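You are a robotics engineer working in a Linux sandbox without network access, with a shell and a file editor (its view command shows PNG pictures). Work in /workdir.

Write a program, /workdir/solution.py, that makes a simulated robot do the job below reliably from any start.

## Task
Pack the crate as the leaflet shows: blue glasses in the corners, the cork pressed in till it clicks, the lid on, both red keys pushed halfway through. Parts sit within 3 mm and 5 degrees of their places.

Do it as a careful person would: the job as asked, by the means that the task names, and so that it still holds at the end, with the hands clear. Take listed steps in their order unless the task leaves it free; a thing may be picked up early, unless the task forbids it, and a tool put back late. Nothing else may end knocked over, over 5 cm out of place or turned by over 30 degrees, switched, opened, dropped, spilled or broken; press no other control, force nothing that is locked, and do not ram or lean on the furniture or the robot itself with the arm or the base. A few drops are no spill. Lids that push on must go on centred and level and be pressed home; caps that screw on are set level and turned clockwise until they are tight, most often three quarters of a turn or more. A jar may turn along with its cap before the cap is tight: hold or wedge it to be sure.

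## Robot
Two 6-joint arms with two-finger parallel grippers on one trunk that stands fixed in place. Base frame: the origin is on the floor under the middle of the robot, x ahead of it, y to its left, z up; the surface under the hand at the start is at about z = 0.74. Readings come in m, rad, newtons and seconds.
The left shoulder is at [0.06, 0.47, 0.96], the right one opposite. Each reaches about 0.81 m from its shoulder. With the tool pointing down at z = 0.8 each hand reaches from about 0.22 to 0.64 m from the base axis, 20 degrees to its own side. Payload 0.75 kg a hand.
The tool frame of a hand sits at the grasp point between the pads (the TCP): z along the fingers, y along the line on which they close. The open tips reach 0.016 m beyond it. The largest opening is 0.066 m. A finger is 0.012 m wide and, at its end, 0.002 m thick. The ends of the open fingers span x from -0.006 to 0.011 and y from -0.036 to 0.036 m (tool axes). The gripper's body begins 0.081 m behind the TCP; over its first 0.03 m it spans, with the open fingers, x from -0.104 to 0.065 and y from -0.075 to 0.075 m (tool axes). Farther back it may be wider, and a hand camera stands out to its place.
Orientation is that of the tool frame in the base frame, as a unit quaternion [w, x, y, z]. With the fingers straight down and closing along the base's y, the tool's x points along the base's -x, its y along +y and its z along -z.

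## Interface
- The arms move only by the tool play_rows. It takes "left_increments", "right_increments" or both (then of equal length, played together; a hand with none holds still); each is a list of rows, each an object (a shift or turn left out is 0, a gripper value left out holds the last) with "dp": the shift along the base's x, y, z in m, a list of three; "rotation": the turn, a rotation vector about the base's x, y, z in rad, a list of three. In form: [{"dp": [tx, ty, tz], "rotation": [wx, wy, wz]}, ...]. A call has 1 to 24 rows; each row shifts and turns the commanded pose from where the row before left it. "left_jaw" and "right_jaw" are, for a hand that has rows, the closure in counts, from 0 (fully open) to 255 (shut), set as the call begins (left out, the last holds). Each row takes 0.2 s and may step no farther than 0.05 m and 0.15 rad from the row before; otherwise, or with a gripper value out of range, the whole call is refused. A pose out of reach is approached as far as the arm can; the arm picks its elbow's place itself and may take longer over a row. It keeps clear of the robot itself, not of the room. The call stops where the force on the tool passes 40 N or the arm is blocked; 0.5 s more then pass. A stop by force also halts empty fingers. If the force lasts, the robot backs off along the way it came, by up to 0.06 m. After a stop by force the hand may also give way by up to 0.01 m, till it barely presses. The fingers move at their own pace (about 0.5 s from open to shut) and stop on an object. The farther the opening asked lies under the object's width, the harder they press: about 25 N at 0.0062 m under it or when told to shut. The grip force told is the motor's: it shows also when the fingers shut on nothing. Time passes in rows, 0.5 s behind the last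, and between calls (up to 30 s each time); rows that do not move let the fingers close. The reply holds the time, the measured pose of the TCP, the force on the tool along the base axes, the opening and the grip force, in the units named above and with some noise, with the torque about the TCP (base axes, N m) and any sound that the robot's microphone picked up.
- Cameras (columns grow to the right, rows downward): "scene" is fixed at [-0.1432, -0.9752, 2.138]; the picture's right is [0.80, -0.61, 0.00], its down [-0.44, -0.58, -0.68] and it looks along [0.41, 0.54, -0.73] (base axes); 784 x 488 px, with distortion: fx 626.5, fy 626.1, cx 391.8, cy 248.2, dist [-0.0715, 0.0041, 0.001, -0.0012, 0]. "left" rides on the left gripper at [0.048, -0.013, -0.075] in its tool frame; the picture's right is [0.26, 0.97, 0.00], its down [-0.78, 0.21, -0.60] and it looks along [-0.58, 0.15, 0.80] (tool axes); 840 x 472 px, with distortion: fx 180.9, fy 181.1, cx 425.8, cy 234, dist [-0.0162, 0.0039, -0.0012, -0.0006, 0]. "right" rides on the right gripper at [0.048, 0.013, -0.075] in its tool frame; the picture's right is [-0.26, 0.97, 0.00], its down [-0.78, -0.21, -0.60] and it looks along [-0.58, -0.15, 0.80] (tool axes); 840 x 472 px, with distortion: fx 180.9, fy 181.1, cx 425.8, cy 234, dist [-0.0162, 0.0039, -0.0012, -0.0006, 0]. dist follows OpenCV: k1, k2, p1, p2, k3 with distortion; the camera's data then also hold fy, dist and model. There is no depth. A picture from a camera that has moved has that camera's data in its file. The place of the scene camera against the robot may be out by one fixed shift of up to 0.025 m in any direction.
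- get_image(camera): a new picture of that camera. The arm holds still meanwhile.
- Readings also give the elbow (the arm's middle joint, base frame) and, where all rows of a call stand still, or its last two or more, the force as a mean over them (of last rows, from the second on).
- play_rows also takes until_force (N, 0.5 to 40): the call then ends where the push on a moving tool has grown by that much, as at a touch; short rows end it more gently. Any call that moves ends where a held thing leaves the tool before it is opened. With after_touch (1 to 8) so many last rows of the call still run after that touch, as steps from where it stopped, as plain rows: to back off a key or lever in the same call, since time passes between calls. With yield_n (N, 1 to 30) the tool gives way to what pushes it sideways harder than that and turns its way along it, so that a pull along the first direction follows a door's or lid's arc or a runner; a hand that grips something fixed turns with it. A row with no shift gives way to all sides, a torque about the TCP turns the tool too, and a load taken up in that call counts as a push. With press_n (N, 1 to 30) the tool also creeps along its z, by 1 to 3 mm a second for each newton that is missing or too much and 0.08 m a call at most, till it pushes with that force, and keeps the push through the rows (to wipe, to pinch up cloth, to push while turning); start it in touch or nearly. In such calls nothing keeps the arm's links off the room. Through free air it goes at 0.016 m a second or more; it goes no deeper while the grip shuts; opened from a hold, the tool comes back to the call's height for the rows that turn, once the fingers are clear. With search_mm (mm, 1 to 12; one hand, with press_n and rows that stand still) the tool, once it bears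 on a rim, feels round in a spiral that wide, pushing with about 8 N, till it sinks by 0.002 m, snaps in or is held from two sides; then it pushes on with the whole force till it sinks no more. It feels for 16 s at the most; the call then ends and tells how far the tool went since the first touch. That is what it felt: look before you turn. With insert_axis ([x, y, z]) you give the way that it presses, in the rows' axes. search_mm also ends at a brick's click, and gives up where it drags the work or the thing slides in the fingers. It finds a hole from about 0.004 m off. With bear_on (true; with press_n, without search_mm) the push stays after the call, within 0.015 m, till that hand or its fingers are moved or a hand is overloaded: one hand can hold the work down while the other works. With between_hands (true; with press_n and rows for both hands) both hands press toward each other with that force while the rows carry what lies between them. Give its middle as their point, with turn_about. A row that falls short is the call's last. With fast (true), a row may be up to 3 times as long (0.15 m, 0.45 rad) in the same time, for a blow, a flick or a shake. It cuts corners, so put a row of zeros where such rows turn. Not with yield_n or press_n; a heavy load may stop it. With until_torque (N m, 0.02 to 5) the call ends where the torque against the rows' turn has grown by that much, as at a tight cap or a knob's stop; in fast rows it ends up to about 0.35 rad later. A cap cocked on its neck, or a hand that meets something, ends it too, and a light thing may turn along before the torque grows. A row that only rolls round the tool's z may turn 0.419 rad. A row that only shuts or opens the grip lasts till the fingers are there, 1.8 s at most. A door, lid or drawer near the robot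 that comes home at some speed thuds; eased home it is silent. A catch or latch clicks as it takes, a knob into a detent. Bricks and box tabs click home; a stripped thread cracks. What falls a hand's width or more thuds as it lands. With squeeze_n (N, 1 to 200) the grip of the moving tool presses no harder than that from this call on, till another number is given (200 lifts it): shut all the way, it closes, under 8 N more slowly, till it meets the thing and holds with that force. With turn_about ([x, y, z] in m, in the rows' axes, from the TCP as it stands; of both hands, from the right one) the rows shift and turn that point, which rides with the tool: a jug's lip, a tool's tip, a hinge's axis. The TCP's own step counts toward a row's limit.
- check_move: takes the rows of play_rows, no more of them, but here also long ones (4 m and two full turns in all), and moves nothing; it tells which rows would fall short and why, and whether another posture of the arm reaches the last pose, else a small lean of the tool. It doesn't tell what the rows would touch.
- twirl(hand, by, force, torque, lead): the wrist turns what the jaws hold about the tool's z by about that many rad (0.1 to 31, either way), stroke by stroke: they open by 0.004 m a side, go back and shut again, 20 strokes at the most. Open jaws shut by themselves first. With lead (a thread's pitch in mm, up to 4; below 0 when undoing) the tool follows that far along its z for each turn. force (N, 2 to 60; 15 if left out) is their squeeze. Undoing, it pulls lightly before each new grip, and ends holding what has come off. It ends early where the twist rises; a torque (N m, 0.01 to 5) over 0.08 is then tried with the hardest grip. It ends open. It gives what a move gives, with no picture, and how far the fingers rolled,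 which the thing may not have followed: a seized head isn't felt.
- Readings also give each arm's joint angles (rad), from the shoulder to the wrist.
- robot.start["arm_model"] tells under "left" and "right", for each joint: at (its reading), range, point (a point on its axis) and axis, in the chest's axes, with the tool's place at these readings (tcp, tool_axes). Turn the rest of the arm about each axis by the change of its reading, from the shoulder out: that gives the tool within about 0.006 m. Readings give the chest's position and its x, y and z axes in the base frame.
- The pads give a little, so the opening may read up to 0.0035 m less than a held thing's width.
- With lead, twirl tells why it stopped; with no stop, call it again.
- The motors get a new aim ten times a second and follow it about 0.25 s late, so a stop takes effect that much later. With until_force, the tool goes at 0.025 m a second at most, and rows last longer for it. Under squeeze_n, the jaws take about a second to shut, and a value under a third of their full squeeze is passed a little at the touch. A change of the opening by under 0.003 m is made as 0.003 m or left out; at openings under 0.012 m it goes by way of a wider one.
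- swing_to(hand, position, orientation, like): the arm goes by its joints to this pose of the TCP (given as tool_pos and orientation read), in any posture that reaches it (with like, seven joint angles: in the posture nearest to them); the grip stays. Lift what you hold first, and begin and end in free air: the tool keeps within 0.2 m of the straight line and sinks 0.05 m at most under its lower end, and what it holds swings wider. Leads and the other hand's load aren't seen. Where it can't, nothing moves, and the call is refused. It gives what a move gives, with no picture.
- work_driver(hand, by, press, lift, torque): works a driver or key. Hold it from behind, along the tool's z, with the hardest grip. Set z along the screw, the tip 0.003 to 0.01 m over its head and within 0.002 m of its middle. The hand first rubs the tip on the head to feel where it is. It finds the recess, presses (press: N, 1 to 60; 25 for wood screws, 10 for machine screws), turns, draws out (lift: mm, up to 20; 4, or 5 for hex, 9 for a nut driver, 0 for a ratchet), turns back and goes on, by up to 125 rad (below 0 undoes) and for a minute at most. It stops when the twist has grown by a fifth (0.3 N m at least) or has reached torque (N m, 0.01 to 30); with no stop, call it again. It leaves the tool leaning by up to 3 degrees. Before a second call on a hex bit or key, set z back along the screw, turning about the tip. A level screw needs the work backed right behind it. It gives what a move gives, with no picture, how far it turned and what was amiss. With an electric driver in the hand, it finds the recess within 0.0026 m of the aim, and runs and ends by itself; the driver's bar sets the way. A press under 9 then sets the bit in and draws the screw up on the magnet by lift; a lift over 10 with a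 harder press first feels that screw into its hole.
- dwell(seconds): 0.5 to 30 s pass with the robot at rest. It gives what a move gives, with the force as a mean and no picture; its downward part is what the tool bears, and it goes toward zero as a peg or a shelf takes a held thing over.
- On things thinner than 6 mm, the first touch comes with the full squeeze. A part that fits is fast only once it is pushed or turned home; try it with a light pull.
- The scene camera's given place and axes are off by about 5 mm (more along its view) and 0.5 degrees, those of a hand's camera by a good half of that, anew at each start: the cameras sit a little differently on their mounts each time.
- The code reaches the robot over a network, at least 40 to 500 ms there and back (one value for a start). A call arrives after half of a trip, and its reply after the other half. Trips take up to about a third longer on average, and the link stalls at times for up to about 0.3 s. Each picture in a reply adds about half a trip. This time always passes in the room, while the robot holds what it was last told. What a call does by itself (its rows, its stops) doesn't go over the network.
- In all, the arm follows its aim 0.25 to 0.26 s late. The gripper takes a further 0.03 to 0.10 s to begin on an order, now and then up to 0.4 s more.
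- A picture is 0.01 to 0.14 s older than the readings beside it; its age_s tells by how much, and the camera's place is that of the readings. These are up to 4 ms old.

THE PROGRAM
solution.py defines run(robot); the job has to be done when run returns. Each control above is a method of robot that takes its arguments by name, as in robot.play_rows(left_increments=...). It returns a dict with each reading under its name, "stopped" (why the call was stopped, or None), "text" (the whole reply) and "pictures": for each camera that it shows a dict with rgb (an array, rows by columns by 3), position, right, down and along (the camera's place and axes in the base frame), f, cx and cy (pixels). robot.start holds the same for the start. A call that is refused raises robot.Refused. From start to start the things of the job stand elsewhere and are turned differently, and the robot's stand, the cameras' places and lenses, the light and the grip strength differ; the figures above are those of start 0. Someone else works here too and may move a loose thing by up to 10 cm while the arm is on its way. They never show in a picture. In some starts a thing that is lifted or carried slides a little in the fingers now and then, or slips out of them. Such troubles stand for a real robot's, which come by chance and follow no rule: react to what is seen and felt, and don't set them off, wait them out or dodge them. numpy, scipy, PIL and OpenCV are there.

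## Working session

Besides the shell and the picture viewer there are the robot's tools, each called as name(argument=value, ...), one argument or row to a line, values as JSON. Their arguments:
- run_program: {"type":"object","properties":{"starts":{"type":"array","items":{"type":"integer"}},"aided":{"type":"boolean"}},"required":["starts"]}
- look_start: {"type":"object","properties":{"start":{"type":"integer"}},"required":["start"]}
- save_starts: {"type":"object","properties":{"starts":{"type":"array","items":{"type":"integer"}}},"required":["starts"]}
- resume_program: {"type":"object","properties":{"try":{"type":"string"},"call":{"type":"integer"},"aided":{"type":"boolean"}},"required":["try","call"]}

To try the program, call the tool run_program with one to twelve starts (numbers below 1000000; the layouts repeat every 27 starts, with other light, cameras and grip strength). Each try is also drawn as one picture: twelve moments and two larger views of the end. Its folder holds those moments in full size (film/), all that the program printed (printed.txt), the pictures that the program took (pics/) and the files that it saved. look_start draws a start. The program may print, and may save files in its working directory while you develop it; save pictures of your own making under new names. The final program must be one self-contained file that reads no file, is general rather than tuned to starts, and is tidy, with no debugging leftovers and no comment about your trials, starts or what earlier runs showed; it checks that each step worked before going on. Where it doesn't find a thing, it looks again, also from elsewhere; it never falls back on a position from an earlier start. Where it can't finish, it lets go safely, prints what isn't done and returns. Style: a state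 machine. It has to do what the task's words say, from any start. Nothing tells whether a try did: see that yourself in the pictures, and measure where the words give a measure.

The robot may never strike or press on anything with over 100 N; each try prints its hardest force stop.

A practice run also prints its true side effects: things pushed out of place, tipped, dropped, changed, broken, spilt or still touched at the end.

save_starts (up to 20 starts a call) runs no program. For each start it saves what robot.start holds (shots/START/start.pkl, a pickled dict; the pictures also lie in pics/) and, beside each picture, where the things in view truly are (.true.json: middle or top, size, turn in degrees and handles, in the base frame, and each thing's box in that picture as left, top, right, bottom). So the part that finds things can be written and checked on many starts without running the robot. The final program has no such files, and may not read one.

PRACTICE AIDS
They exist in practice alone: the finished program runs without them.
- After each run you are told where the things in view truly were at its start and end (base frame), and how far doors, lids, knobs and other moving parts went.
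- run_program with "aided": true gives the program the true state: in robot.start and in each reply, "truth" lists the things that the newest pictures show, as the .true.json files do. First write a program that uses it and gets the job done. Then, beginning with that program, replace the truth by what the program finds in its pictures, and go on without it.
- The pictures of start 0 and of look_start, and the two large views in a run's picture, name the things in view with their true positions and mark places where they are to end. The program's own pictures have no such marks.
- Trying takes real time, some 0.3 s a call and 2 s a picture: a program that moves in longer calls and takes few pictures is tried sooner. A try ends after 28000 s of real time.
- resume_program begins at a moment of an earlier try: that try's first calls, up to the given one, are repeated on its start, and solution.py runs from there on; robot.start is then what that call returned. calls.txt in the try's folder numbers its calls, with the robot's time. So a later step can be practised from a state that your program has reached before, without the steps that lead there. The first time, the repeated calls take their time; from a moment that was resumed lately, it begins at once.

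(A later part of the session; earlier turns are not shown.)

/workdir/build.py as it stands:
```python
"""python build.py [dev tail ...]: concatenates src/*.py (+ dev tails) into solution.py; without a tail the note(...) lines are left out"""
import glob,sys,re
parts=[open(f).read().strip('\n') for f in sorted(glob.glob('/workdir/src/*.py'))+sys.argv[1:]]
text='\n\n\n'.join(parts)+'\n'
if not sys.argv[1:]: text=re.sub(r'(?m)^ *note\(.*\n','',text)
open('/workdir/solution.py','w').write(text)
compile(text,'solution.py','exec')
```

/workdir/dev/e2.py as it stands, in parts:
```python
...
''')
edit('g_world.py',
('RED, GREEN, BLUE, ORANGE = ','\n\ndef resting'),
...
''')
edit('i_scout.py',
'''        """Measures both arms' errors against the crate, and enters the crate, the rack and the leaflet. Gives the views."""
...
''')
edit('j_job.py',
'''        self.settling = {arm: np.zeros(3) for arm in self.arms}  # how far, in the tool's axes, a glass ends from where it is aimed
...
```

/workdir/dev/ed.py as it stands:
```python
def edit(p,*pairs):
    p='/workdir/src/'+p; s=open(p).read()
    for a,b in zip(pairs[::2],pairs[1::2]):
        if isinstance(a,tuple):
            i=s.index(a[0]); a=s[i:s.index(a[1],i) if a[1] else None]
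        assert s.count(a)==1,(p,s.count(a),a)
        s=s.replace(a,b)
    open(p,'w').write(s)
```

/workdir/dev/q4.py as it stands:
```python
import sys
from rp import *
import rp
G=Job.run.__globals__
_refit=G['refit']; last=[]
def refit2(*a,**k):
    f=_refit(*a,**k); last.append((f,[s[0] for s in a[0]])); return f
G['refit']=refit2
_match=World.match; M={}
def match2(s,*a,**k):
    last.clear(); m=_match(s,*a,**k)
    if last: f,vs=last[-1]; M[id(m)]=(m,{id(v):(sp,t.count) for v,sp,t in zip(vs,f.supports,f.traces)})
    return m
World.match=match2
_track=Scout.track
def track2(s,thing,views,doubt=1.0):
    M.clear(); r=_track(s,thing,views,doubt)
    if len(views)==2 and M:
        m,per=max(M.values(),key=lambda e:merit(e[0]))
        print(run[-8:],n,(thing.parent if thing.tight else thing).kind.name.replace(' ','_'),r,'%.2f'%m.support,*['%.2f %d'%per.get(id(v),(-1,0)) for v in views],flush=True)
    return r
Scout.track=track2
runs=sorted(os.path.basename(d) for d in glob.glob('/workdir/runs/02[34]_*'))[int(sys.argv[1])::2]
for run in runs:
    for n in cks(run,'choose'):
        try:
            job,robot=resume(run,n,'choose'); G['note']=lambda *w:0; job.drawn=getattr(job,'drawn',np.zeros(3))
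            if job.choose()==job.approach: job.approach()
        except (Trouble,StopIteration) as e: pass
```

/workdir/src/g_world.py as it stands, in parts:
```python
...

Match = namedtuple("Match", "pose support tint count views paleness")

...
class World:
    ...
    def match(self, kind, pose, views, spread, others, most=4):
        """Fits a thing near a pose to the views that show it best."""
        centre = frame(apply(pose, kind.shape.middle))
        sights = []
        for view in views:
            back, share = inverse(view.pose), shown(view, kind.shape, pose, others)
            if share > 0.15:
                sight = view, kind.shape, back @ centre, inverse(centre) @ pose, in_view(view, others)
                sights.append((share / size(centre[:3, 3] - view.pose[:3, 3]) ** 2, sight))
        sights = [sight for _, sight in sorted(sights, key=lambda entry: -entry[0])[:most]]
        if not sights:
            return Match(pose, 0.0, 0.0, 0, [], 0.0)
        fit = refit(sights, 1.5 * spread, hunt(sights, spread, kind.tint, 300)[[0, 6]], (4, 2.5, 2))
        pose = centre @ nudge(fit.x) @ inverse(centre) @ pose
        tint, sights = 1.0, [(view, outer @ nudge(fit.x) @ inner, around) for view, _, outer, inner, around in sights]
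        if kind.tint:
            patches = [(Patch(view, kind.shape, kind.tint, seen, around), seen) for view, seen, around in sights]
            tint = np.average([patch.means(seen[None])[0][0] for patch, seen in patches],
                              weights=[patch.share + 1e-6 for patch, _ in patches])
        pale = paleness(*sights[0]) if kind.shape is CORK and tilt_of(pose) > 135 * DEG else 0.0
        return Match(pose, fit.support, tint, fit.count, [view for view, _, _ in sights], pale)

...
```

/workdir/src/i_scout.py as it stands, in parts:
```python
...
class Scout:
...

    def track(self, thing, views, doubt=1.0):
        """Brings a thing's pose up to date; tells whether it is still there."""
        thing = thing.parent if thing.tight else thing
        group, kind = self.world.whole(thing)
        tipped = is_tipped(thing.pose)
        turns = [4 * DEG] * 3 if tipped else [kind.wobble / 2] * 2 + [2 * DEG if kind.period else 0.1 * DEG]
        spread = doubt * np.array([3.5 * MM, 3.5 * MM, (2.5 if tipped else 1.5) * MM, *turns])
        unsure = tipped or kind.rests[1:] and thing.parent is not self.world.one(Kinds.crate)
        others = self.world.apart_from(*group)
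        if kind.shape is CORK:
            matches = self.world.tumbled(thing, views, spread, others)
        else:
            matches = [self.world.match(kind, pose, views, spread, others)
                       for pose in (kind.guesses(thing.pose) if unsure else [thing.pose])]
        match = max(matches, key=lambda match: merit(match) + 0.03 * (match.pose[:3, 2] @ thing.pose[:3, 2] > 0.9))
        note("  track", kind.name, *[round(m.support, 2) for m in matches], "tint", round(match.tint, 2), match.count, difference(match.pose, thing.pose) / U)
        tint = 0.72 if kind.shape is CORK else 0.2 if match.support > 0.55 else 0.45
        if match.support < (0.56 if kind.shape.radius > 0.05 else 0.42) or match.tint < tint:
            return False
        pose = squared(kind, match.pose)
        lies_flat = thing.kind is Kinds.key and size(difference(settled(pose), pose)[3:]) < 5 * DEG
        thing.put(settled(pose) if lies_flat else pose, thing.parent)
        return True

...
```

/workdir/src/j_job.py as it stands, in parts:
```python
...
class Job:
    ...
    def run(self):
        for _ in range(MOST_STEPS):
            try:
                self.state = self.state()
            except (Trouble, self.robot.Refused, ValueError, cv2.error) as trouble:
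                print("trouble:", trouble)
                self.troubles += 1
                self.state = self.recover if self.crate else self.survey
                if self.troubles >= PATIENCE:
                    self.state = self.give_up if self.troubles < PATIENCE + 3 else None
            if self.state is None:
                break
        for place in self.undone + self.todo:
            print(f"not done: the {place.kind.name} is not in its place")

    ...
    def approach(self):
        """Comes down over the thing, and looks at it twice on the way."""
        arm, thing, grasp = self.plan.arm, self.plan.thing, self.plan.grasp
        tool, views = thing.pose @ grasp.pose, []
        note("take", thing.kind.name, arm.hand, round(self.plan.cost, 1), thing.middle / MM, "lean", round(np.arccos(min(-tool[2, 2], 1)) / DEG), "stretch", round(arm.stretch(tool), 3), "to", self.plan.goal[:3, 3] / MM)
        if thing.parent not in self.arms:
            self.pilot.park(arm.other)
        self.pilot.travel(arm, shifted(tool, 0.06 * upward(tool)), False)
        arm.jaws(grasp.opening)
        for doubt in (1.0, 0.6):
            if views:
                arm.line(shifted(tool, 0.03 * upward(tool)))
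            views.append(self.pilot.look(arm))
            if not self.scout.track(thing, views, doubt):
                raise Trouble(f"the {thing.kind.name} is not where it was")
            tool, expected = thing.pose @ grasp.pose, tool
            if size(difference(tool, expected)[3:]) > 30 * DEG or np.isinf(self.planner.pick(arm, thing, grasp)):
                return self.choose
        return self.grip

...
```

```bash
cd /workdir/dev; grep -n "Match(" ../src/*.py | cut -c1-150; cat > e3.py <<'E'
from ed import edit
edit('g_world.py',
'"pose support tint count views paleness")','"pose support tint count views paleness supports")',
'return Match(pose, 0.0, 0.0, 0, [], 0.0)','return Match(pose, 0.0, 0.0, 0, [], 0.0, [])',
'[view for view, _, _ in sights], pale)','[view for view, _, _ in sights], pale, fit.supports)')
edit('i_scout.py',
'''    def track(self, thing, views, doubt=1.0):
        """Brings a thing's pose up to date; tells whether it is still there."""
''','''    def track(self, thing, views, doubt=1.0, each=0.0):
        """Brings a thing's pose up to date; tells whether it is still there. `each` is the least support per view."""
''',
'''        if match.support < (0.56 if kind.shape.radius > 0.05 else 0.42) or match.tint < tint:
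''','''        support = 0.56 if kind.shape.radius > 0.05 else 0.42
        if match.support < support or match.tint < tint or min(match.supports) < each:
''')
edit('j_job.py','if not self.scout.track(thing, views, doubt):','if not self.scout.track(thing, views, doubt, 0.33):')
E
python e3.py; cat /tmp/q4[ab].txt | grep True | awk '$6<0.58 || $8<0.56 || $7<30 || $9<30' | head -20; ls ../runs | grep "^022" | head -12 | tr '\n' ' '; ls ../runs | grep "^01[78]" | tr '\n' ' '
```

```text
../src/g_world.py:285:            return Match(pose, 0.0, 0.0, 0, [], 0.0)
../src/g_world.py:294:        return Match(pose, fit.support, tint, fit.count, [view for view, _, _ in sights], pale)
start195 252 rack True 0.61 0.57 540 0.64 742
start181 333 blue_glass True 0.61 0.68 100 0.55 151
start199 38 crate True 0.61 0.66 404 0.55 366
start199 465 orange_glass True 0.62 0.57 100 0.66 158
022_start161 022_start170 022_start171 022_start172 022_start173 022_start174 022_start175 022_start176 022_start177 022_start178 022_start179 017_start41 017_start42 017_start43 017_start45 017_start46 017_start47 017_start48 017_start49 017_start50 017_start51 017_start52 017_start53 018_start60 018_start61 018_start62 018_start63 
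```

```bash
cd /workdir/dev; sed -i "s#glob.glob('/workdir/runs/02\[34\]_\*')#glob.glob('/workdir/runs/'+sys.argv[2])#; s/def track2(s,thing,views,doubt=1.0):/def track2(s,thing,views,*a):/; s/_track(s,thing,views,doubt)/_track(s,thing,views,*a)/" q4.py; export OMP_NUM_THREADS=1 OPENBLAS_NUM_THREADS=1; (timeout 560 python q4.py 0 '022_*' > /tmp/q4c.txt 2>&1 & timeout 560 python q4.py 1 '022_*' > /tmp/q4d.txt 2>&1; wait); cat /tmp/q4[cd].txt | wc -l; grep -v "^start" /tmp/q4[cd].txt | tail -5; cat /tmp/q4[cd].txt | awk '$4=="False" || $6<0.58 || $8<0.58'
```

```text
57
start172 109 flask True 0.51 0.40 100 0.56 142
start176 88 rack True 0.59 0.51 574 0.65 673
start178 111 blue_glass True 0.52 0.50 93 0.54 124
```

```bash
cd /workdir/runs; for d in 017_* 018_* 019_* 02[0134]_*; do grep -B12 "trouble: .*\(left the tool\|slipped\|not show in the fingers\)" $d/log.txt | grep "take \|shut\|trouble" | tail -3 | cut -c1-125 | sed "s/^/${d} /"; done; cat ../dev/inject.py
```

```text
017_start43  712 170 1770 take blue glass right 0.6 [250.6 -59.2 781.7] lean 11 stretch 0.445 to [253.5 -57.4 747.5]
017_start43  725 172 1804   shut [-0.1 0.1 0.7 0.3 0.0 -0.1] opening 39.4
017_start43  726 172 1807 trouble: the right arm was stopped: stopped in row 11 (right hand): the held thing left the tool; the commanded
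017_start46  224  65  613 trouble: the divider with its slots down does not show in the fingers
017_start46  237  69  653 trouble: the divider with its slots down does not show in the fingers
017_start46  253  75  700 trouble: the divider with its slots down does not show in the fingers
017_start51  407 101  966 take blue glass right 0.4 [592.5 -254.2 779.5] lean 21 stretch 0.54 to [367.9 54.6 748.3]
017_start51  416 103  986   shut [0.4 0.8 0.1 -0.3 0.1 0.1] opening 40.1
017_start51  418 103  990 trouble: the right arm was stopped: stopped in row 7 (right hand): the held thing left the tool; the commanded 
018_start61   39  17   90 take key left 2.3 [325.8 82.9 746.3] lean 4 stretch 0.477 to [270.0 200.0 748.0]
018_start61   49  19  126   shut [0.6 0.3 -0.4 -0.3 -0.4 0.2] opening 53.0 [-0.6 0.5 4.2]
018_start61   53  19  138 trouble: the left arm was stopped: stopped in row 11 (left hand): the held thing left the tool; the commanded p
019_start54  668 171 1141 take lid right 4.6 [731.7 -226.8 755.9] lean 45 stretch 0.584 to [320.2 -1.6 821.0]
019_start54  681 173 1170   shut [-1.1 -1.0 -0.9 -0.3 -0.0 0.6] opening 19.6 [-1.4 -0.4 3.9]
019_start54  683 173 1173 trouble: the right arm was stopped: stopped in row 5 (right hand): the held thing left the tool; the commanded 
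019_start66  648 184 1455 take orange glass right 9.9 [310.0 50.9 781.6] lean 21 stretch 0.563 to [319.3 54.0 747.5]
019_start66  657 186 1472   shut [0.1 0.4 1.2 0.2 0.6 0.1] opening 40.5 [1.2 0.5 7.5]
019_start66  659 186 1477 trouble: the right arm was stopped: stopped in row 5 (right hand): the held thing left the tool; the commanded 
019_start67  706 165 1223 take orange glass left 14.0 [317.6 -58.2 781.7] lean 30 stretch 0.59 to [314.5 -57.9 747.5]
019_start67  716 167 1238   shut [-0.3 -0.2 -1.5 -0.3 -0.1 0.2] opening 40.2 [4.4 -2.7 5.6]
019_start67  717 167 1241 trouble: the left arm was stopped: stopped in row 11 (left hand): the held thing left the tool; the commanded p
019_start71  265  74  492 take cork left 5.1 [285.8 405.4 749.5] lean 21 stretch 0.305 to [318.7 2.4 796.7]
019_start71  277  76  516   shut [0.4 0.7 0.3 -0.1 0.2 0.3] opening 24.0 [0.2 -0.7 1.4]
019_start71  281  76  525 trouble: the left arm was stopped: stopped in row 14 (left hand): the held thing left the tool; the commanded p
019_start88  455 132  951 take cork right 0.9 [314.6 0.9 802.4] lean 7 stretch 0.515 to [313.9 2.2 796.6]
019_start88  464 134  972   shut [0.1 0.4 -0.1 0.9 0.0 -0.1] opening 25.5 [-0.4 -2.1 1.1]
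019_start88  471 136  985 trouble: the cork does not show in the fingers
021_start133  625 154 1304 take lid right 3.0 [703.2 -203.6 755.8] lean 40 stretch 0.579 to [314.3 7.0 821.0]
021_start133  636 156 1336   shut [0.6 -0.8 0.9 -0.1 0.7 0.5] opening 19.6 [0.3 -0.5 1.4]
021_start133  637 156 1339 trouble: the right arm was stopped: stopped in row 7 (right hand): the held thing left the tool; the commanded 
024_start190  236  72  504 take flask left 2.1 [421.6 401.5 774.3] lean 11 stretch 0.356 to [315.3 -2.6 747.5]
024_start190  249  74  534   shut [0.3 0.6 0.5 0.2 0.0 0.0] opening 23.5 [-3.0 0.4 5.9]
024_start190  251  74  539 trouble: the left arm was stopped: stopped in row 6 (left hand): the held thing left the tool; the commanded po
# exec'd inside run(): SPEC = {start: (kinds kept in todo or None, [(kind name, nth lift, phase, share)])}
_start=int(re.search(r'start(\d+)',os.getcwd()).group(1))
if _start in SPEC:
    _keep,_drops=SPEC[_start]
    if _keep is not None:
        job.todo=[job.todo[i] for i in _keep]+[p for i,p in enumerate(job.todo) if i not in _keep]
        _rest=len(job.todo)-len(_keep); _choose=Job.choose
        def choose(self):
            return self.finish if len(self.todo)<=_rest else _choose(self)
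        Job.choose=choose
    def _install(job=job,drops=list(_drops)):
        lifts={}; st={'n':None}; grip0=Job.grip; follow0=Arm.follow
        def grip(self):
            k=self.plan.thing.kind.name; st['n']=0; st['kind']=k; st['counted']=False
            return grip0(self)
        grip.__name__='grip'; Job.grip=grip
        def follow(self,path,free=True):
            load=job.world.load(self)
            if load is not None and st['n'] is not None:
                if not st['counted']: lifts[st['kind']]=lifts.get(st['kind'],0)+1; st['counted']=True
                st['n']+=1
                for d in drops:
                    if d[0] in st['kind'] and d[1]==lifts[st['kind']] and d[2]==st['n']:
                        drops.remove(d); cut=max(1,int(len(path)*d[3]))
                        follow0(self,path[:cut],free); note('INJECT drop',st['kind'],self.pose[:3,3]/MM)
                        self._send([self.aim]*4,**{self.hand+'_jaw':0}); self._send([self.aim]*4,**{self.hand+'_jaw':255})
                        raise Trouble('injected slip')
            follow0(self,path,free)
        Arm.follow=follow
    _install()
```

```bash
cd /workdir/dev; python - <<'E'
from ed import edit
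edit('j_job.py','            except (Trouble, self.robot.Refused, ValueError, cv2.error) as trouble:\n','            except Exception as trouble:  # a failed step, a refused call or a fit that broke down\n')
E
cat > mode.py <<'E'
def setup(job):
    g=globals(); g['job']=job
    g['SPEC']={220:([0,1],[('slots up',1,2,0.5)]),221:([0,1,2],[('slots down',1,2,0.7)]),222:([0,1],[('slots up',2,3,0.5)]),
      224:([0,1,2],[('slots down',1,3,0.95)]),225:([0,1],[('slots up',1,3,0.95)]),226:([4,5],[('cork',1,2,0.6)]),227:([4,5],[('cork',1,3,0.5)]),
      228:([0,1,2,3,6,7],[('blue',1,2,0.6)]),230:([14,15,16],[('key',1,3,0.9)]),231:([14],[('lid',1,3,0.6)]),232:([0,1,2,3,4],[('flask',1,3,0.6)])}
    exec(open('/workdir/dev/inject.py').read(),g)
E
cd ..; python build.py dev/x3.py
```

```text
(no output)
```

run_program(
  starts=[220,221,222,224,225,226,227,228,230,231,232],
  aided=true,
)

```text
start 220: the program ran to its end; ended at 764 s after 303 calls; force stops 0; side effects: none; picture: runs/025_start220/film.png
truly, at the start (base frame, m): plywood crate middle [0.462, 0.039, 0.798], turned -87.0 degrees; crate lid middle [0.719, -0.206, 0.757], turned -96.0 degrees; card divider middle [0.527, 0.291, 0.769], turned -98.0 degrees; card divider middle [0.56, 0.286, 0.769], turned -98.0 degrees; card divider middle [0.594, 0.282, 0.769], turned -98.0 degrees; card divider middle [0.628, 0.277, 0.769], turned -98.0 degrees; green flask middle [0.376, 0.331, 0.769], turned -84.0 degrees; red lid key middle [0.435, 0.207, 0.756], turned 83.0 degrees; red lid key middle [0.304, 0.217, 0.748], turned 145.0 degrees; blue cordial glass middle [0.543, -0.122, 0.779], turned 89.0 degrees; blue cordial glass middle [0.542, -0.188, 0.779], turned 89.0 degrees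; blue cordial glass middle [0.54, -0.254, 0.779], turned 89.0 degrees; blue cordial glass middle [0.539, -0.32, 0.779], turned 89.0 degrees; orange cordial glass middle [0.477, -0.121, 0.779], turned 89.0 degrees; orange cordial glass middle [0.476, -0.187, 0.779], turned 89.0 degrees; orange cordial glass middle [0.474, -0.253, 0.779], turned 89.0 degrees
truly, at the end (base frame, m): plywood crate middle [0.31, 0.001, 0.798], turned -90.0 degrees; crate lid middle [0.719, -0.206, 0.757], turned -96.0 degrees; card divider middle [0.502, 0.295, 0.758], turned -98.0 degrees; card divider middle [0.338, 0.0, 0.769], turned -90.0 degrees; card divider middle [0.592, 0.282, 0.769], turned -98.0 degrees; card divider middle [0.626, 0.278, 0.769], turned -98.0 degrees; green flask middle [0.376, 0.331, 0.769], turned -84.0 degrees; red lid key middle [0.433, 0.207, 0.756], turned 83.0 degrees; blue cordial glass middle [0.543, -0.122, 0.779], turned 89.0 degrees; blue cordial glass middle [0.542, -0.188, 0.779], turned 89.0 degrees; blue cordial glass middle [0.54, -0.254, 0.779], turned 89.0 degrees; blue cordial glass middle [0.539, -0.32, 0.779], turned 89.0 degrees; orange cordial glass middle [0.477, -0.121, 0.779], turned 89.0 degrees; orange cordial glass middle [0.476, -0.187, 0.779], turned 89.0 degrees; orange cordial glass middle [0.474, -0.253, 0.779], turned 89.0 degrees; orange cordial glass middle [0.473, -0.319, 0.779], turned 89.0 degrees

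start 221: the program ran to its end; ended at 437 s after 220 calls; force stops 0; side effects: none; picture: runs/025_start221/film.png
truly, at the start (base frame, m): plywood crate middle [0.491, 0.024, 0.798], turned -87.0 degrees; crate lid middle [0.702, -0.256, 0.757], turned -89.0 degrees; card divider middle [0.528, 0.31, 0.769], turned -90.0 degrees; card divider middle [0.562, 0.31, 0.769], turned -90.0 degrees; card divider middle [0.596, 0.31, 0.769], turned -90.0 degrees; card divider middle [0.63, 0.31, 0.769], turned -90.0 degrees; green flask middle [0.449, 0.356, 0.777], turned 21.0 degrees; red lid key middle [0.372, 0.189, 0.748], turned 104.0 degrees; red lid key middle [0.63, 0.139, 0.748], turned 77.0 degrees; blue cordial glass middle [0.531, -0.153, 0.779], turned 94.0 degrees; blue cordial glass middle [0.535, -0.219, 0.779], turned 94.0 degrees; blue cordial glass middle [0.54, -0.285, 0.779], turned 94.0 degrees; blue cordial glass middle [0.545, -0.351, 0.779], turned 94.0 degrees; orange cordial glass middle [0.465, -0.158, 0.779], turned 94.0 degrees; orange cordial glass middle [0.47, -0.224, 0.779], turned 94.0 degrees; orange cordial glass middle [0.474, -0.29, 0.779], turned 94.0 degrees
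truly, at the end (base frame, m): plywood crate middle [0.311, -0.001, 0.798], turned -90.0 degrees; crate lid middle [0.702, -0.256, 0.757], turned -89.0 degrees; card divider middle [0.339, 0.0, 0.769], turned -90.0 degrees; card divider middle [0.284, -0.001, 0.769], turned -90.0 degrees; card divider middle [0.312, -0.028, 0.769], turned 0.0 degrees; card divider middle [0.626, 0.31, 0.769], turned -90.0 degrees; green flask middle [0.446, 0.357, 0.777], turned 20.0 degrees; red lid key middle [0.372, 0.189, 0.748], turned 104.0 degrees; red lid key middle [0.63, 0.139, 0.748], turned 77.0 degrees; blue cordial glass middle [0.531, -0.153, 0.779], turned 94.0 degrees; blue cordial glass middle [0.535, -0.219, 0.779], turned 94.0 degrees; blue cordial glass middle [0.54, -0.285, 0.779], turned 94.0 degrees; blue cordial glass middle [0.545, -0.351, 0.779], turned 94.0 degrees; orange cordial glass middle [0.465, -0.158, 0.779], turned 94.0 degrees; orange cordial glass middle [0.47, -0.224, 0.779], turned 94.0 degrees; orange cordial glass middle [0.474, -0.29, 0.779], turned 94.0 degrees

start 222: the program ran to its end; ended at 430 s after 191 calls; force stops 0; side effects: none; picture: runs/025_start222/film.png
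truly, at the start (base frame, m): plywood crate middle [0.559, 0.023, 0.798], turned -89.0 degrees; crate lid middle [0.762, -0.274, 0.757], turned -90.0 degrees; card divider middle [0.578, 0.26, 0.769], turned -90.0 degrees; card divider middle [0.612, 0.26, 0.769], turned -90.0 degrees; card divider middle [0.646, 0.26, 0.769], turned -90.0 degrees; card divider middle [0.68, 0.26, 0.769], turned -90.0 degrees; green flask middle [0.393, 0.305, 0.769], turned 68.0 degrees; red lid key middle [0.386, 0.128, 0.748], turned 34.0 degrees; red lid key middle [0.369, 0.231, 0.748], turned 152.0 degrees; blue cordial glass middle [0.588, -0.181, 0.779], turned 90.0 degrees; blue cordial glass middle [0.588, -0.247, 0.779], turned 90.0 degrees; blue cordial glass middle [0.588, -0.313, 0.779], turned 90.0 degrees; blue cordial glass middle [0.588, -0.379, 0.779], turned 90.0 degrees; orange cordial glass middle [0.522, -0.181, 0.779], turned 90.0 degrees; orange cordial glass middle [0.522, -0.247, 0.779], turned 90.0 degrees; orange cordial glass middle [0.522, -0.313, 0.779], turned 90.0 degrees
truly, at the end (base frame, m): plywood crate middle [0.314, -0.003, 0.798], turned -90.0 degrees; crate lid middle [0.762, -0.274, 0.757], turned -90.0 degrees; card divider middle [0.341, -0.003, 0.769], turned 90.0 degrees; card divider middle [0.286, -0.004, 0.769], turned -90.0 degrees; card divider middle [0.645, 0.26, 0.769], turned -90.0 degrees; card divider middle [0.679, 0.26, 0.769], turned -90.0 degrees; green flask middle [0.393, 0.305, 0.769], turned 68.0 degrees; red lid key middle [0.265, 0.201, 0.748], turned 60.0 degrees; red lid key middle [0.369, 0.231, 0.748], turned 152.0 degrees; blue cordial glass middle [0.588, -0.181, 0.779], turned 90.0 degrees; blue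 cordial glass middle [0.588, -0.313, 0.779], turned 90.0 degrees; blue cordial glass middle [0.588, -0.379, 0.779], turned 90.0 degrees; orange cordial glass middle [0.522, -0.181, 0.779], turned 90.0 degrees; orange cordial glass middle [0.522, -0.247, 0.779], turned 90.0 degrees; orange cordial glass middle [0.522, -0.313, 0.779], turned 90.0 degrees; orange cordial glass middle [0.522, -0.379, 0.779], turned 90.0 degrees

start 224: the program ran to its end; ended at 426 s after 206 calls; force stops 0; side effects: none; picture: runs/025_start224/film.png
truly, at the start (base frame, m): plywood crate middle [0.464, 0.066, 0.798], turned -92.0 degrees; crate lid middle [0.714, -0.23, 0.757], turned -79.0 degrees; card divider middle [0.532, 0.298, 0.769], turned -92.0 degrees; card divider middle [0.566, 0.297, 0.769], turned -92.0 degrees; card divider middle [0.6, 0.296, 0.769], turned -92.0 degrees; card divider middle [0.634, 0.295, 0.769], turned -92.0 degrees; green flask middle [0.423, 0.391, 0.773], turned 162.0 degrees; red lid key middle [0.361, 0.302, 0.748], turned 149.0 degrees; red lid key middle [0.392, 0.212, 0.748], turned 141.0 degrees; blue cordial glass middle [0.537, -0.132, 0.779], turned 84.0 degrees; blue cordial glass middle [0.531, -0.197, 0.779], turned 84.0 degrees; blue cordial glass middle [0.524, -0.263, 0.779], turned 84.0 degrees; blue cordial glass middle [0.517, -0.328, 0.779], turned 84.0 degrees; orange cordial glass middle [0.472, -0.125, 0.779], turned 84.0 degrees; orange cordial glass middle [0.465, -0.191, 0.779], turned 84.0 degrees; orange cordial glass middle [0.458, -0.256, 0.779], turned 84.0 degrees
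truly, at the end (base frame, m): plywood crate middle [0.313, 0.005, 0.798], turned -89.0 degrees; crate lid middle [0.714, -0.23, 0.757], turned -79.0 degrees; card divider middle [0.34, 0.005, 0.769], turned -89.0 degrees; card divider middle [0.286, 0.004, 0.769], turned -89.0 degrees; card divider middle [0.313, -0.023, 0.769], turned 1.0 degrees; card divider middle [0.631, 0.295, 0.769], turned -92.0 degrees; green flask middle [0.421, 0.392, 0.773], turned 162.0 degrees; red lid key middle [0.361, 0.302, 0.748], turned 149.0 degrees; red lid key middle [0.392, 0.212, 0.748], turned 141.0 degrees; blue cordial glass middle [0.537, -0.132, 0.779], turned 84.0 degrees; blue cordial glass middle [0.531, -0.197, 0.779], turned 84.0 degrees; blue cordial glass middle [0.524, -0.263, 0.779], turned 84.0 degrees; blue cordial glass middle [0.517, -0.328, 0.779], turned 84.0 degrees; orange cordial glass middle [0.472, -0.125, 0.779], turned 84.0 degrees; orange cordial glass middle [0.465, -0.191, 0.779], turned 84.0 degrees; orange cordial glass middle [0.458, -0.256, 0.779], turned 84.0 degrees

start 225: the program ran to its end; ended at 395 s after 175 calls; force stops 0; side effects: none; picture: runs/025_start225/film.png
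truly, at the start (base frame, m): plywood crate middle [0.494, 0.046, 0.798], turned -91.0 degrees; crate lid middle [0.723, -0.243, 0.757], turned -81.0 degrees; card divider middle [0.528, 0.31, 0.769], turned -90.0 degrees; card divider middle [0.562, 0.31, 0.769], turned -90.0 degrees; card divider middle [0.596, 0.31, 0.769], turned -90.0 degrees; card divider middle [0.63, 0.31, 0.769], turned -90.0 degrees; green flask middle [0.288, 0.342, 0.769], turned -144.0 degrees; red lid key middle [0.513, 0.188, 0.753], turned -44.0 degrees; red lid key middle [0.35, 0.187, 0.748], turned 57.0 degrees; blue cordial glass middle [0.548, -0.117, 0.779], turned 87.0 degrees; blue cordial glass middle [0.544, -0.183, 0.779], turned 87.0 degrees; blue cordial glass middle [0.54, -0.248, 0.779], turned 87.0 degrees; blue cordial glass middle [0.537, -0.314, 0.779], turned 87.0 degrees; orange cordial glass middle [0.482, -0.113, 0.779], turned 87.0 degrees; orange cordial glass middle [0.478, -0.179, 0.779], turned 87.0 degrees; orange cordial glass middle [0.474, -0.245, 0.779], turned 87.0 degrees
truly, at the end (base frame, m): plywood crate middle [0.314, 0.004, 0.798], turned -89.0 degrees; crate lid middle [0.723, -0.243, 0.757], turned -81.0 degrees; card divider middle [0.341, 0.005, 0.769], turned 91.0 degrees; card divider middle [0.286, 0.003, 0.769], turned -89.0 degrees; card divider middle [0.596, 0.31, 0.769], turned -90.0 degrees; card divider middle [0.63, 0.31, 0.769], turned -90.0 degrees; green flask middle [0.288, 0.342, 0.769], turned -144.0 degrees; red lid key middle [0.513, 0.187, 0.753], turned -42.0 degrees; blue cordial glass middle [0.548, -0.117, 0.779], turned 87.0 degrees; blue cordial glass middle [0.544, -0.183, 0.779], turned 87.0 degrees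; blue cordial glass middle [0.54, -0.248, 0.779], turned 87.0 degrees; blue cordial glass middle [0.537, -0.314, 0.779], turned 87.0 degrees; orange cordial glass middle [0.482, -0.113, 0.779], turned 87.0 degrees; orange cordial glass middle [0.478, -0.179, 0.779], turned 87.0 degrees; orange cordial glass middle [0.474, -0.245, 0.779], turned 87.0 degrees; orange cordial glass middle [0.471, -0.311, 0.779], turned 87.0 degrees

start 226: the program ran to its end; ended at 480 s after 239 calls; force stops 0; side effects: none; picture: runs/025_start226/film.png
truly, at the start (base frame, m): plywood crate middle [0.516, -0.056, 0.798], turned -87.0 degrees; crate lid middle [0.762, -0.308, 0.757], turned -93.0 degrees; card divider middle [0.561, 0.202, 0.769], turned -89.0 degrees; card divider middle [0.595, 0.203, 0.769], turned -89.0 degrees; card divider middle [0.629, 0.204, 0.769], turned -89.0 degrees; card divider middle [0.663, 0.205, 0.769], turned -89.0 degrees; green flask middle [0.468, 0.29, 0.777], turned -169.0 degrees; red lid key middle [0.591, 0.073, 0.746], turned 151.0 degrees; red lid key middle [0.649, 0.361, 0.748], turned 12.0 degrees; blue cordial glass middle [0.588, -0.231, 0.779], turned 90.0 degrees; blue cordial glass middle [0.588, -0.297, 0.779], turned 90.0 degrees; blue cordial glass middle [0.588, -0.363, 0.779], turned 90.0 degrees; blue cordial glass middle [0.588, -0.429, 0.779], turned 90.0 degrees; orange cordial glass middle [0.522, -0.231, 0.779], turned 90.0 degrees; orange cordial glass middle [0.522, -0.297, 0.779], turned 90.0 degrees; orange cordial glass middle [0.522, -0.363, 0.779], turned 90.0 degrees
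truly, at the end (base frame, m): plywood crate middle [0.316, 0.002, 0.798], turned -90.0 degrees; crate lid middle [0.762, -0.308, 0.757], turned -93.0 degrees; card divider middle [0.561, 0.202, 0.769], turned -89.0 degrees; card divider middle [0.595, 0.203, 0.769], turned -89.0 degrees; card divider middle [0.629, 0.204, 0.769], turned -89.0 degrees; card divider middle [0.663, 0.204, 0.769], turned -89.0 degrees; green flask middle [0.316, 0.002, 0.777], turned -169.0 degrees; red lid key middle [0.591, 0.073, 0.746], turned 151.0 degrees; red lid key middle [0.649, 0.361, 0.748], turned 12.0 degrees; blue cordial glass middle [0.588, -0.231, 0.779], turned 90.0 degrees; blue cordial glass middle [0.588, -0.297, 0.779], turned 90.0 degrees; blue cordial glass middle [0.588, -0.363, 0.779], turned 90.0 degrees; blue cordial glass middle [0.588, -0.429, 0.779], turned 90.0 degrees; orange cordial glass middle [0.522, -0.231, 0.779], turned 90.0 degrees; orange cordial glass middle [0.522, -0.297, 0.779], turned 90.0 degrees; orange cordial glass middle [0.522, -0.363, 0.779], turned 90.0 degrees

start 227: the program ran to its end; ended at 474 s after 211 calls; force stops 0; side effects: none; picture: runs/025_start227/film.png
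truly, at the start (base frame, m): plywood crate middle [0.503, 0.035, 0.798], turned -90.0 degrees; crate lid middle [0.707, -0.219, 0.757], turned -82.0 degrees; card divider middle [0.536, 0.308, 0.769], turned -90.0 degrees; card divider middle [0.57, 0.309, 0.769], turned -90.0 degrees; card divider middle [0.604, 0.309, 0.769], turned -90.0 degrees; card divider middle [0.638, 0.309, 0.769], turned -90.0 degrees; green flask middle [0.358, 0.333, 0.769], turned 123.0 degrees; red lid key middle [0.313, 0.204, 0.748], turned -144.0 degrees; red lid key middle [0.377, 0.085, 0.748], turned -96.0 degrees; blue cordial glass middle [0.538, -0.131, 0.779], turned 90.0 degrees; blue cordial glass middle [0.538, -0.197, 0.779], turned 90.0 degrees; blue cordial glass middle [0.538, -0.263, 0.779], turned 90.0 degrees; blue cordial glass middle [0.538, -0.329, 0.779], turned 90.0 degrees; orange cordial glass middle [0.472, -0.131, 0.779], turned 90.0 degrees; orange cordial glass middle [0.472, -0.197, 0.779], turned 90.0 degrees; orange cordial glass middle [0.472, -0.263, 0.779], turned 90.0 degrees
truly, at the end (base frame, m): plywood crate middle [0.313, 0.008, 0.798], turned -89.0 degrees; crate lid middle [0.707, -0.219, 0.757], turned -82.0 degrees; card divider middle [0.536, 0.308, 0.769], turned -90.0 degrees; card divider middle [0.57, 0.309, 0.769], turned -90.0 degrees; card divider middle [0.604, 0.309, 0.769], turned -90.0 degrees; card divider middle [0.638, 0.309, 0.769], turned -90.0 degrees; green flask middle [0.313, 0.009, 0.777], turned -99.0 degrees; red lid key middle [0.264, 0.263, 0.748], turned -149.0 degrees; blue cordial glass middle [0.538, -0.131, 0.779], turned 90.0 degrees; blue cordial glass middle [0.538, -0.197, 0.779], turned 90.0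 degrees; blue cordial glass middle [0.538, -0.263, 0.779], turned 90.0 degrees; blue cordial glass middle [0.538, -0.329, 0.779], turned 90.0 degrees; orange cordial glass middle [0.472, -0.131, 0.779], turned 90.0 degrees; orange cordial glass middle [0.472, -0.197, 0.779], turned 90.0 degrees; orange cordial glass middle [0.472, -0.263, 0.779], turned 90.0 degrees; orange cordial glass middle [0.472, -0.329, 0.779], turned 90.0 degrees

start 228: the program ran to its end; ended at 629 s after 293 calls; force stops 0; side effects: none; picture: runs/025_start228/film.png
truly, at the start (base frame, m): plywood crate middle [0.464, 0.073, 0.798], turned -89.0 degrees; crate lid middle [0.729, -0.173, 0.757], turned -112.0 degrees; card divider middle [0.533, 0.369, 0.769], turned -95.0 degrees; card divider middle [0.567, 0.366, 0.769], turned -95.0 degrees; card divider middle [0.6, 0.364, 0.769], turned -95.0 degrees; card divider middle [0.634, 0.361, 0.769], turned -95.0 degrees; green flask middle [0.432, 0.485, 0.773], turned 68.0 degrees; red lid key middle [0.607, 0.088, 0.748], turned -53.0 degrees; red lid key middle [0.426, 0.324, 0.753], turned -150.0 degrees; blue cordial glass middle [0.542, -0.091, 0.779], turned 87.0 degrees; blue cordial glass middle [0.538, -0.157, 0.779], turned 87.0 degrees; blue cordial glass middle [0.535, -0.223, 0.779], turned 87.0 degrees; blue cordial glass middle [0.531, -0.289, 0.779], turned 87.0 degrees; orange cordial glass middle [0.476, -0.087, 0.779], turned 87.0 degrees; orange cordial glass middle [0.472, -0.153, 0.779], turned 87.0 degrees; orange cordial glass middle [0.469, -0.219, 0.779], turned 87.0 degrees
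truly, at the end (base frame, m): plywood crate middle [0.317, 0.0, 0.798], turned -89.0 degrees; crate lid middle [0.729, -0.173, 0.757], turned -112.0 degrees; card divider middle [0.345, 0.001, 0.769], turned -89.0 degrees; card divider middle [0.29, 0.0, 0.769], turned -89.0 degrees; card divider middle [0.318, -0.028, 0.769], turned 1.0 degrees; card divider middle [0.317, 0.028, 0.769], turned 1.0 degrees; green flask middle [0.428, 0.485, 0.773], turned 68.0 degrees; red lid key middle [0.607, 0.088, 0.748], turned -53.0 degrees; red lid key middle [0.421, 0.325, 0.753], turned -147.0 degrees; blue cordial glass middle [0.372, 0.057, 0.783], turned 132.0 degrees; blue cordial glass middle [0.262, 0.054, 0.783], turned -107.0 degrees; blue cordial glass middle [0.535, -0.223, 0.779], turned 87.0 degrees; blue cordial glass middle [0.531, -0.289, 0.779], turned 87.0 degrees; orange cordial glass middle [0.476, -0.087, 0.779], turned 87.0 degrees; orange cordial glass middle [0.472, -0.153, 0.779], turned 87.0 degrees; orange cordial glass middle [0.469, -0.219, 0.779], turned 87.0 degrees

start 230: the program ran to its end; ended at 498 s after 260 calls; force stops 0; side effects: none; picture: runs/025_start230/film.png
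truly, at the start (base frame, m): plywood crate middle [0.477, 0.065, 0.798], turned -90.0 degrees; crate lid middle [0.714, -0.23, 0.757], turned -95.0 degrees; card divider middle [0.527, 0.303, 0.769], turned -90.0 degrees; card divider middle [0.561, 0.303, 0.769], turned -90.0 degrees; card divider middle [0.595, 0.303, 0.769], turned -90.0 degrees; card divider middle [0.629, 0.303, 0.769], turned -90.0 degrees; green flask middle [0.416, 0.465, 0.769], turned 172.0 degrees; red lid key middle [0.655, 0.064, 0.748], turned -90.0 degrees; red lid key middle [0.439, 0.236, 0.756], turned -132.0 degrees; blue cordial glass middle [0.528, -0.126, 0.779], turned 95.0 degrees; blue cordial glass middle [0.534, -0.192, 0.779], turned 95.0 degrees; blue cordial glass middle [0.54, -0.258, 0.779], turned 95.0 degrees; blue cordial glass middle [0.547, -0.323, 0.779], turned 95.0 degrees; orange cordial glass middle [0.463, -0.132, 0.779], turned 95.0 degrees; orange cordial glass middle [0.469, -0.198, 0.779], turned 95.0 degrees; orange cordial glass middle [0.475, -0.264, 0.779], turned 95.0 degrees
truly, at the end (base frame, m): plywood crate middle [0.317, 0.003, 0.798], turned -89.0 degrees; crate lid middle [0.316, 0.004, 0.839], turned -89.0 degrees; card divider middle [0.527, 0.303, 0.769], turned -90.0 degrees; card divider middle [0.561, 0.303, 0.769], turned -90.0 degrees; card divider middle [0.595, 0.303, 0.769], turned -90.0 degrees; card divider middle [0.629, 0.303, 0.769], turned -90.0 degrees; green flask middle [0.416, 0.465, 0.769], turned 172.0 degrees; red lid key middle [0.316, 0.097, 0.838], turned 91.0 degrees; red lid key middle [0.318, -0.091, 0.838], turned -90.0 degrees; blue cordial glass middle [0.528, -0.126, 0.779], turned 95.0 degrees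; blue cordial glass middle [0.534, -0.192, 0.779], turned 95.0 degrees; blue cordial glass middle [0.54, -0.258, 0.779], turned 95.0 degrees; blue cordial glass middle [0.547, -0.323, 0.779], turned 95.0 degrees; orange cordial glass middle [0.463, -0.132, 0.779], turned 95.0 degrees; orange cordial glass middle [0.469, -0.198, 0.779], turned 95.0 degrees; orange cordial glass middle [0.475, -0.264, 0.779], turned 95.0 degrees

start 231: the program ran to its end; ended at 844 s after 255 calls; force stops 0; side effects: none; picture: runs/025_start231/film.png
truly, at the start (base frame, m): plywood crate middle [0.471, 0.059, 0.798], turned -84.0 degrees; crate lid middle [0.706, -0.258, 0.757], turned -82.0 degrees; card divider middle [0.528, 0.31, 0.769], turned -90.0 degrees; card divider middle [0.562, 0.31, 0.769], turned -90.0 degrees; card divider middle [0.596, 0.31, 0.769], turned -90.0 degrees; card divider middle [0.63, 0.31, 0.769], turned -90.0 degrees; green flask middle [0.333, 0.376, 0.769], turned 167.0 degrees; red lid key middle [0.318, 0.282, 0.748], turned 20.0 degrees; red lid key middle [0.627, 0.123, 0.748], turned 32.0 degrees; blue cordial glass middle [0.538, -0.149, 0.779], turned 90.0 degrees; blue cordial glass middle [0.539, -0.215, 0.779], turned 90.0 degrees; blue cordial glass middle [0.539, -0.281, 0.779], turned 90.0 degrees; blue cordial glass middle [0.539, -0.347, 0.779], turned 90.0 degrees; orange cordial glass middle [0.472, -0.149, 0.779], turned 90.0 degrees; orange cordial glass middle [0.473, -0.215, 0.779], turned 90.0 degrees; orange cordial glass middle [0.473, -0.281, 0.779], turned 90.0 degrees
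truly, at the end (base frame, m): plywood crate middle [0.314, 0.001, 0.798], turned -89.0 degrees; crate lid middle [0.523, -0.028, 0.806], turned -73.0 degrees; card divider middle [0.528, 0.31, 0.769], turned -90.0 degrees; card divider middle [0.562, 0.31, 0.769], turned -90.0 degrees; card divider middle [0.596, 0.31, 0.769], turned -90.0 degrees; card divider middle [0.63, 0.31, 0.769], turned -90.0 degrees; green flask middle [0.333, 0.376, 0.769], turned 167.0 degrees; red lid key middle [0.318, 0.282, 0.748], turned 20.0 degrees; red lid key middle [0.627, 0.123, 0.748], turned 32.0 degrees; blue cordial glass middle [0.538, -0.149, 0.779], turned 90.0 degrees; blue cordial glass middle [0.539, -0.215, 0.779], turned 90.0 degrees; blue cordial glass middle [0.539, -0.281, 0.779], turned 90.0 degrees; blue cordial glass middle [0.539, -0.347, 0.779], turned 90.0 degrees; orange cordial glass middle [0.472, -0.149, 0.779], turned 90.0 degrees; orange cordial glass middle [0.473, -0.215, 0.779], turned 90.0 degrees; orange cordial glass middle [0.473, -0.281, 0.779], turned 90.0 degrees

start 232: the program ran to its end; ended at 1100 s after 392 calls; force stops 0; side effects: none; picture: runs/025_start232/film.png
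truly, at the start (base frame, m): plywood crate middle [0.491, 0.115, 0.798], turned -90.0 degrees; crate lid middle [0.72, -0.183, 0.757], turned -92.0 degrees; card divider middle [0.534, 0.362, 0.769], turned -84.0 degrees; card divider middle [0.568, 0.366, 0.769], turned -84.0 degrees; card divider middle [0.602, 0.369, 0.769], turned -84.0 degrees; card divider middle [0.636, 0.372, 0.769], turned -84.0 degrees; green flask middle [0.419, 0.474, 0.773], turned -51.0 degrees; red lid key middle [0.327, 0.254, 0.748], turned -68.0 degrees; red lid key middle [0.635, 0.081, 0.748], turned -125.0 degrees; blue cordial glass middle [0.538, -0.081, 0.779], turned 90.0 degrees; blue cordial glass middle [0.538, -0.147, 0.779], turned 90.0 degrees; blue cordial glass middle [0.538, -0.213, 0.779], turned 90.0 degrees; blue cordial glass middle [0.538, -0.279, 0.779], turned 90.0 degrees; orange cordial glass middle [0.472, -0.081, 0.779], turned 90.0 degrees; orange cordial glass middle [0.472, -0.147, 0.779], turned 90.0 degrees; orange cordial glass middle [0.472, -0.213, 0.779], turned 90.0 degrees
truly, at the end (base frame, m): plywood crate middle [0.307, -0.003, 0.798], turned -89.0 degrees; crate lid middle [0.72, -0.183, 0.757], turned -92.0 degrees; card divider middle [0.335, -0.003, 0.769], turned -89.0 degrees; card divider middle [0.28, -0.003, 0.769], turned -89.0 degrees; card divider middle [0.307, -0.031, 0.769], turned 1.0 degrees; card divider middle [0.307, 0.024, 0.769], turned 1.0 degrees; red lid key middle [0.327, 0.254, 0.748], turned -68.0 degrees; red lid key middle [0.635, 0.081, 0.748], turned -125.0 degrees; blue cordial glass middle [0.538, -0.081, 0.779], turned 90.0 degrees; blue cordial glass middle [0.538, -0.147, 0.779], turned 90.0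 degrees; blue cordial glass middle [0.538, -0.213, 0.779], turned 90.0 degrees; blue cordial glass middle [0.538, -0.279, 0.779], turned 90.0 degrees; orange cordial glass middle [0.472, -0.081, 0.779], turned 90.0 degrees; orange cordial glass middle [0.472, -0.147, 0.779], turned 90.0 degrees; orange cordial glass middle [0.472, -0.213, 0.779], turned 90.0 degrees; orange cordial glass middle [0.472, -0.279, 0.779], turned 90.0 degrees
```

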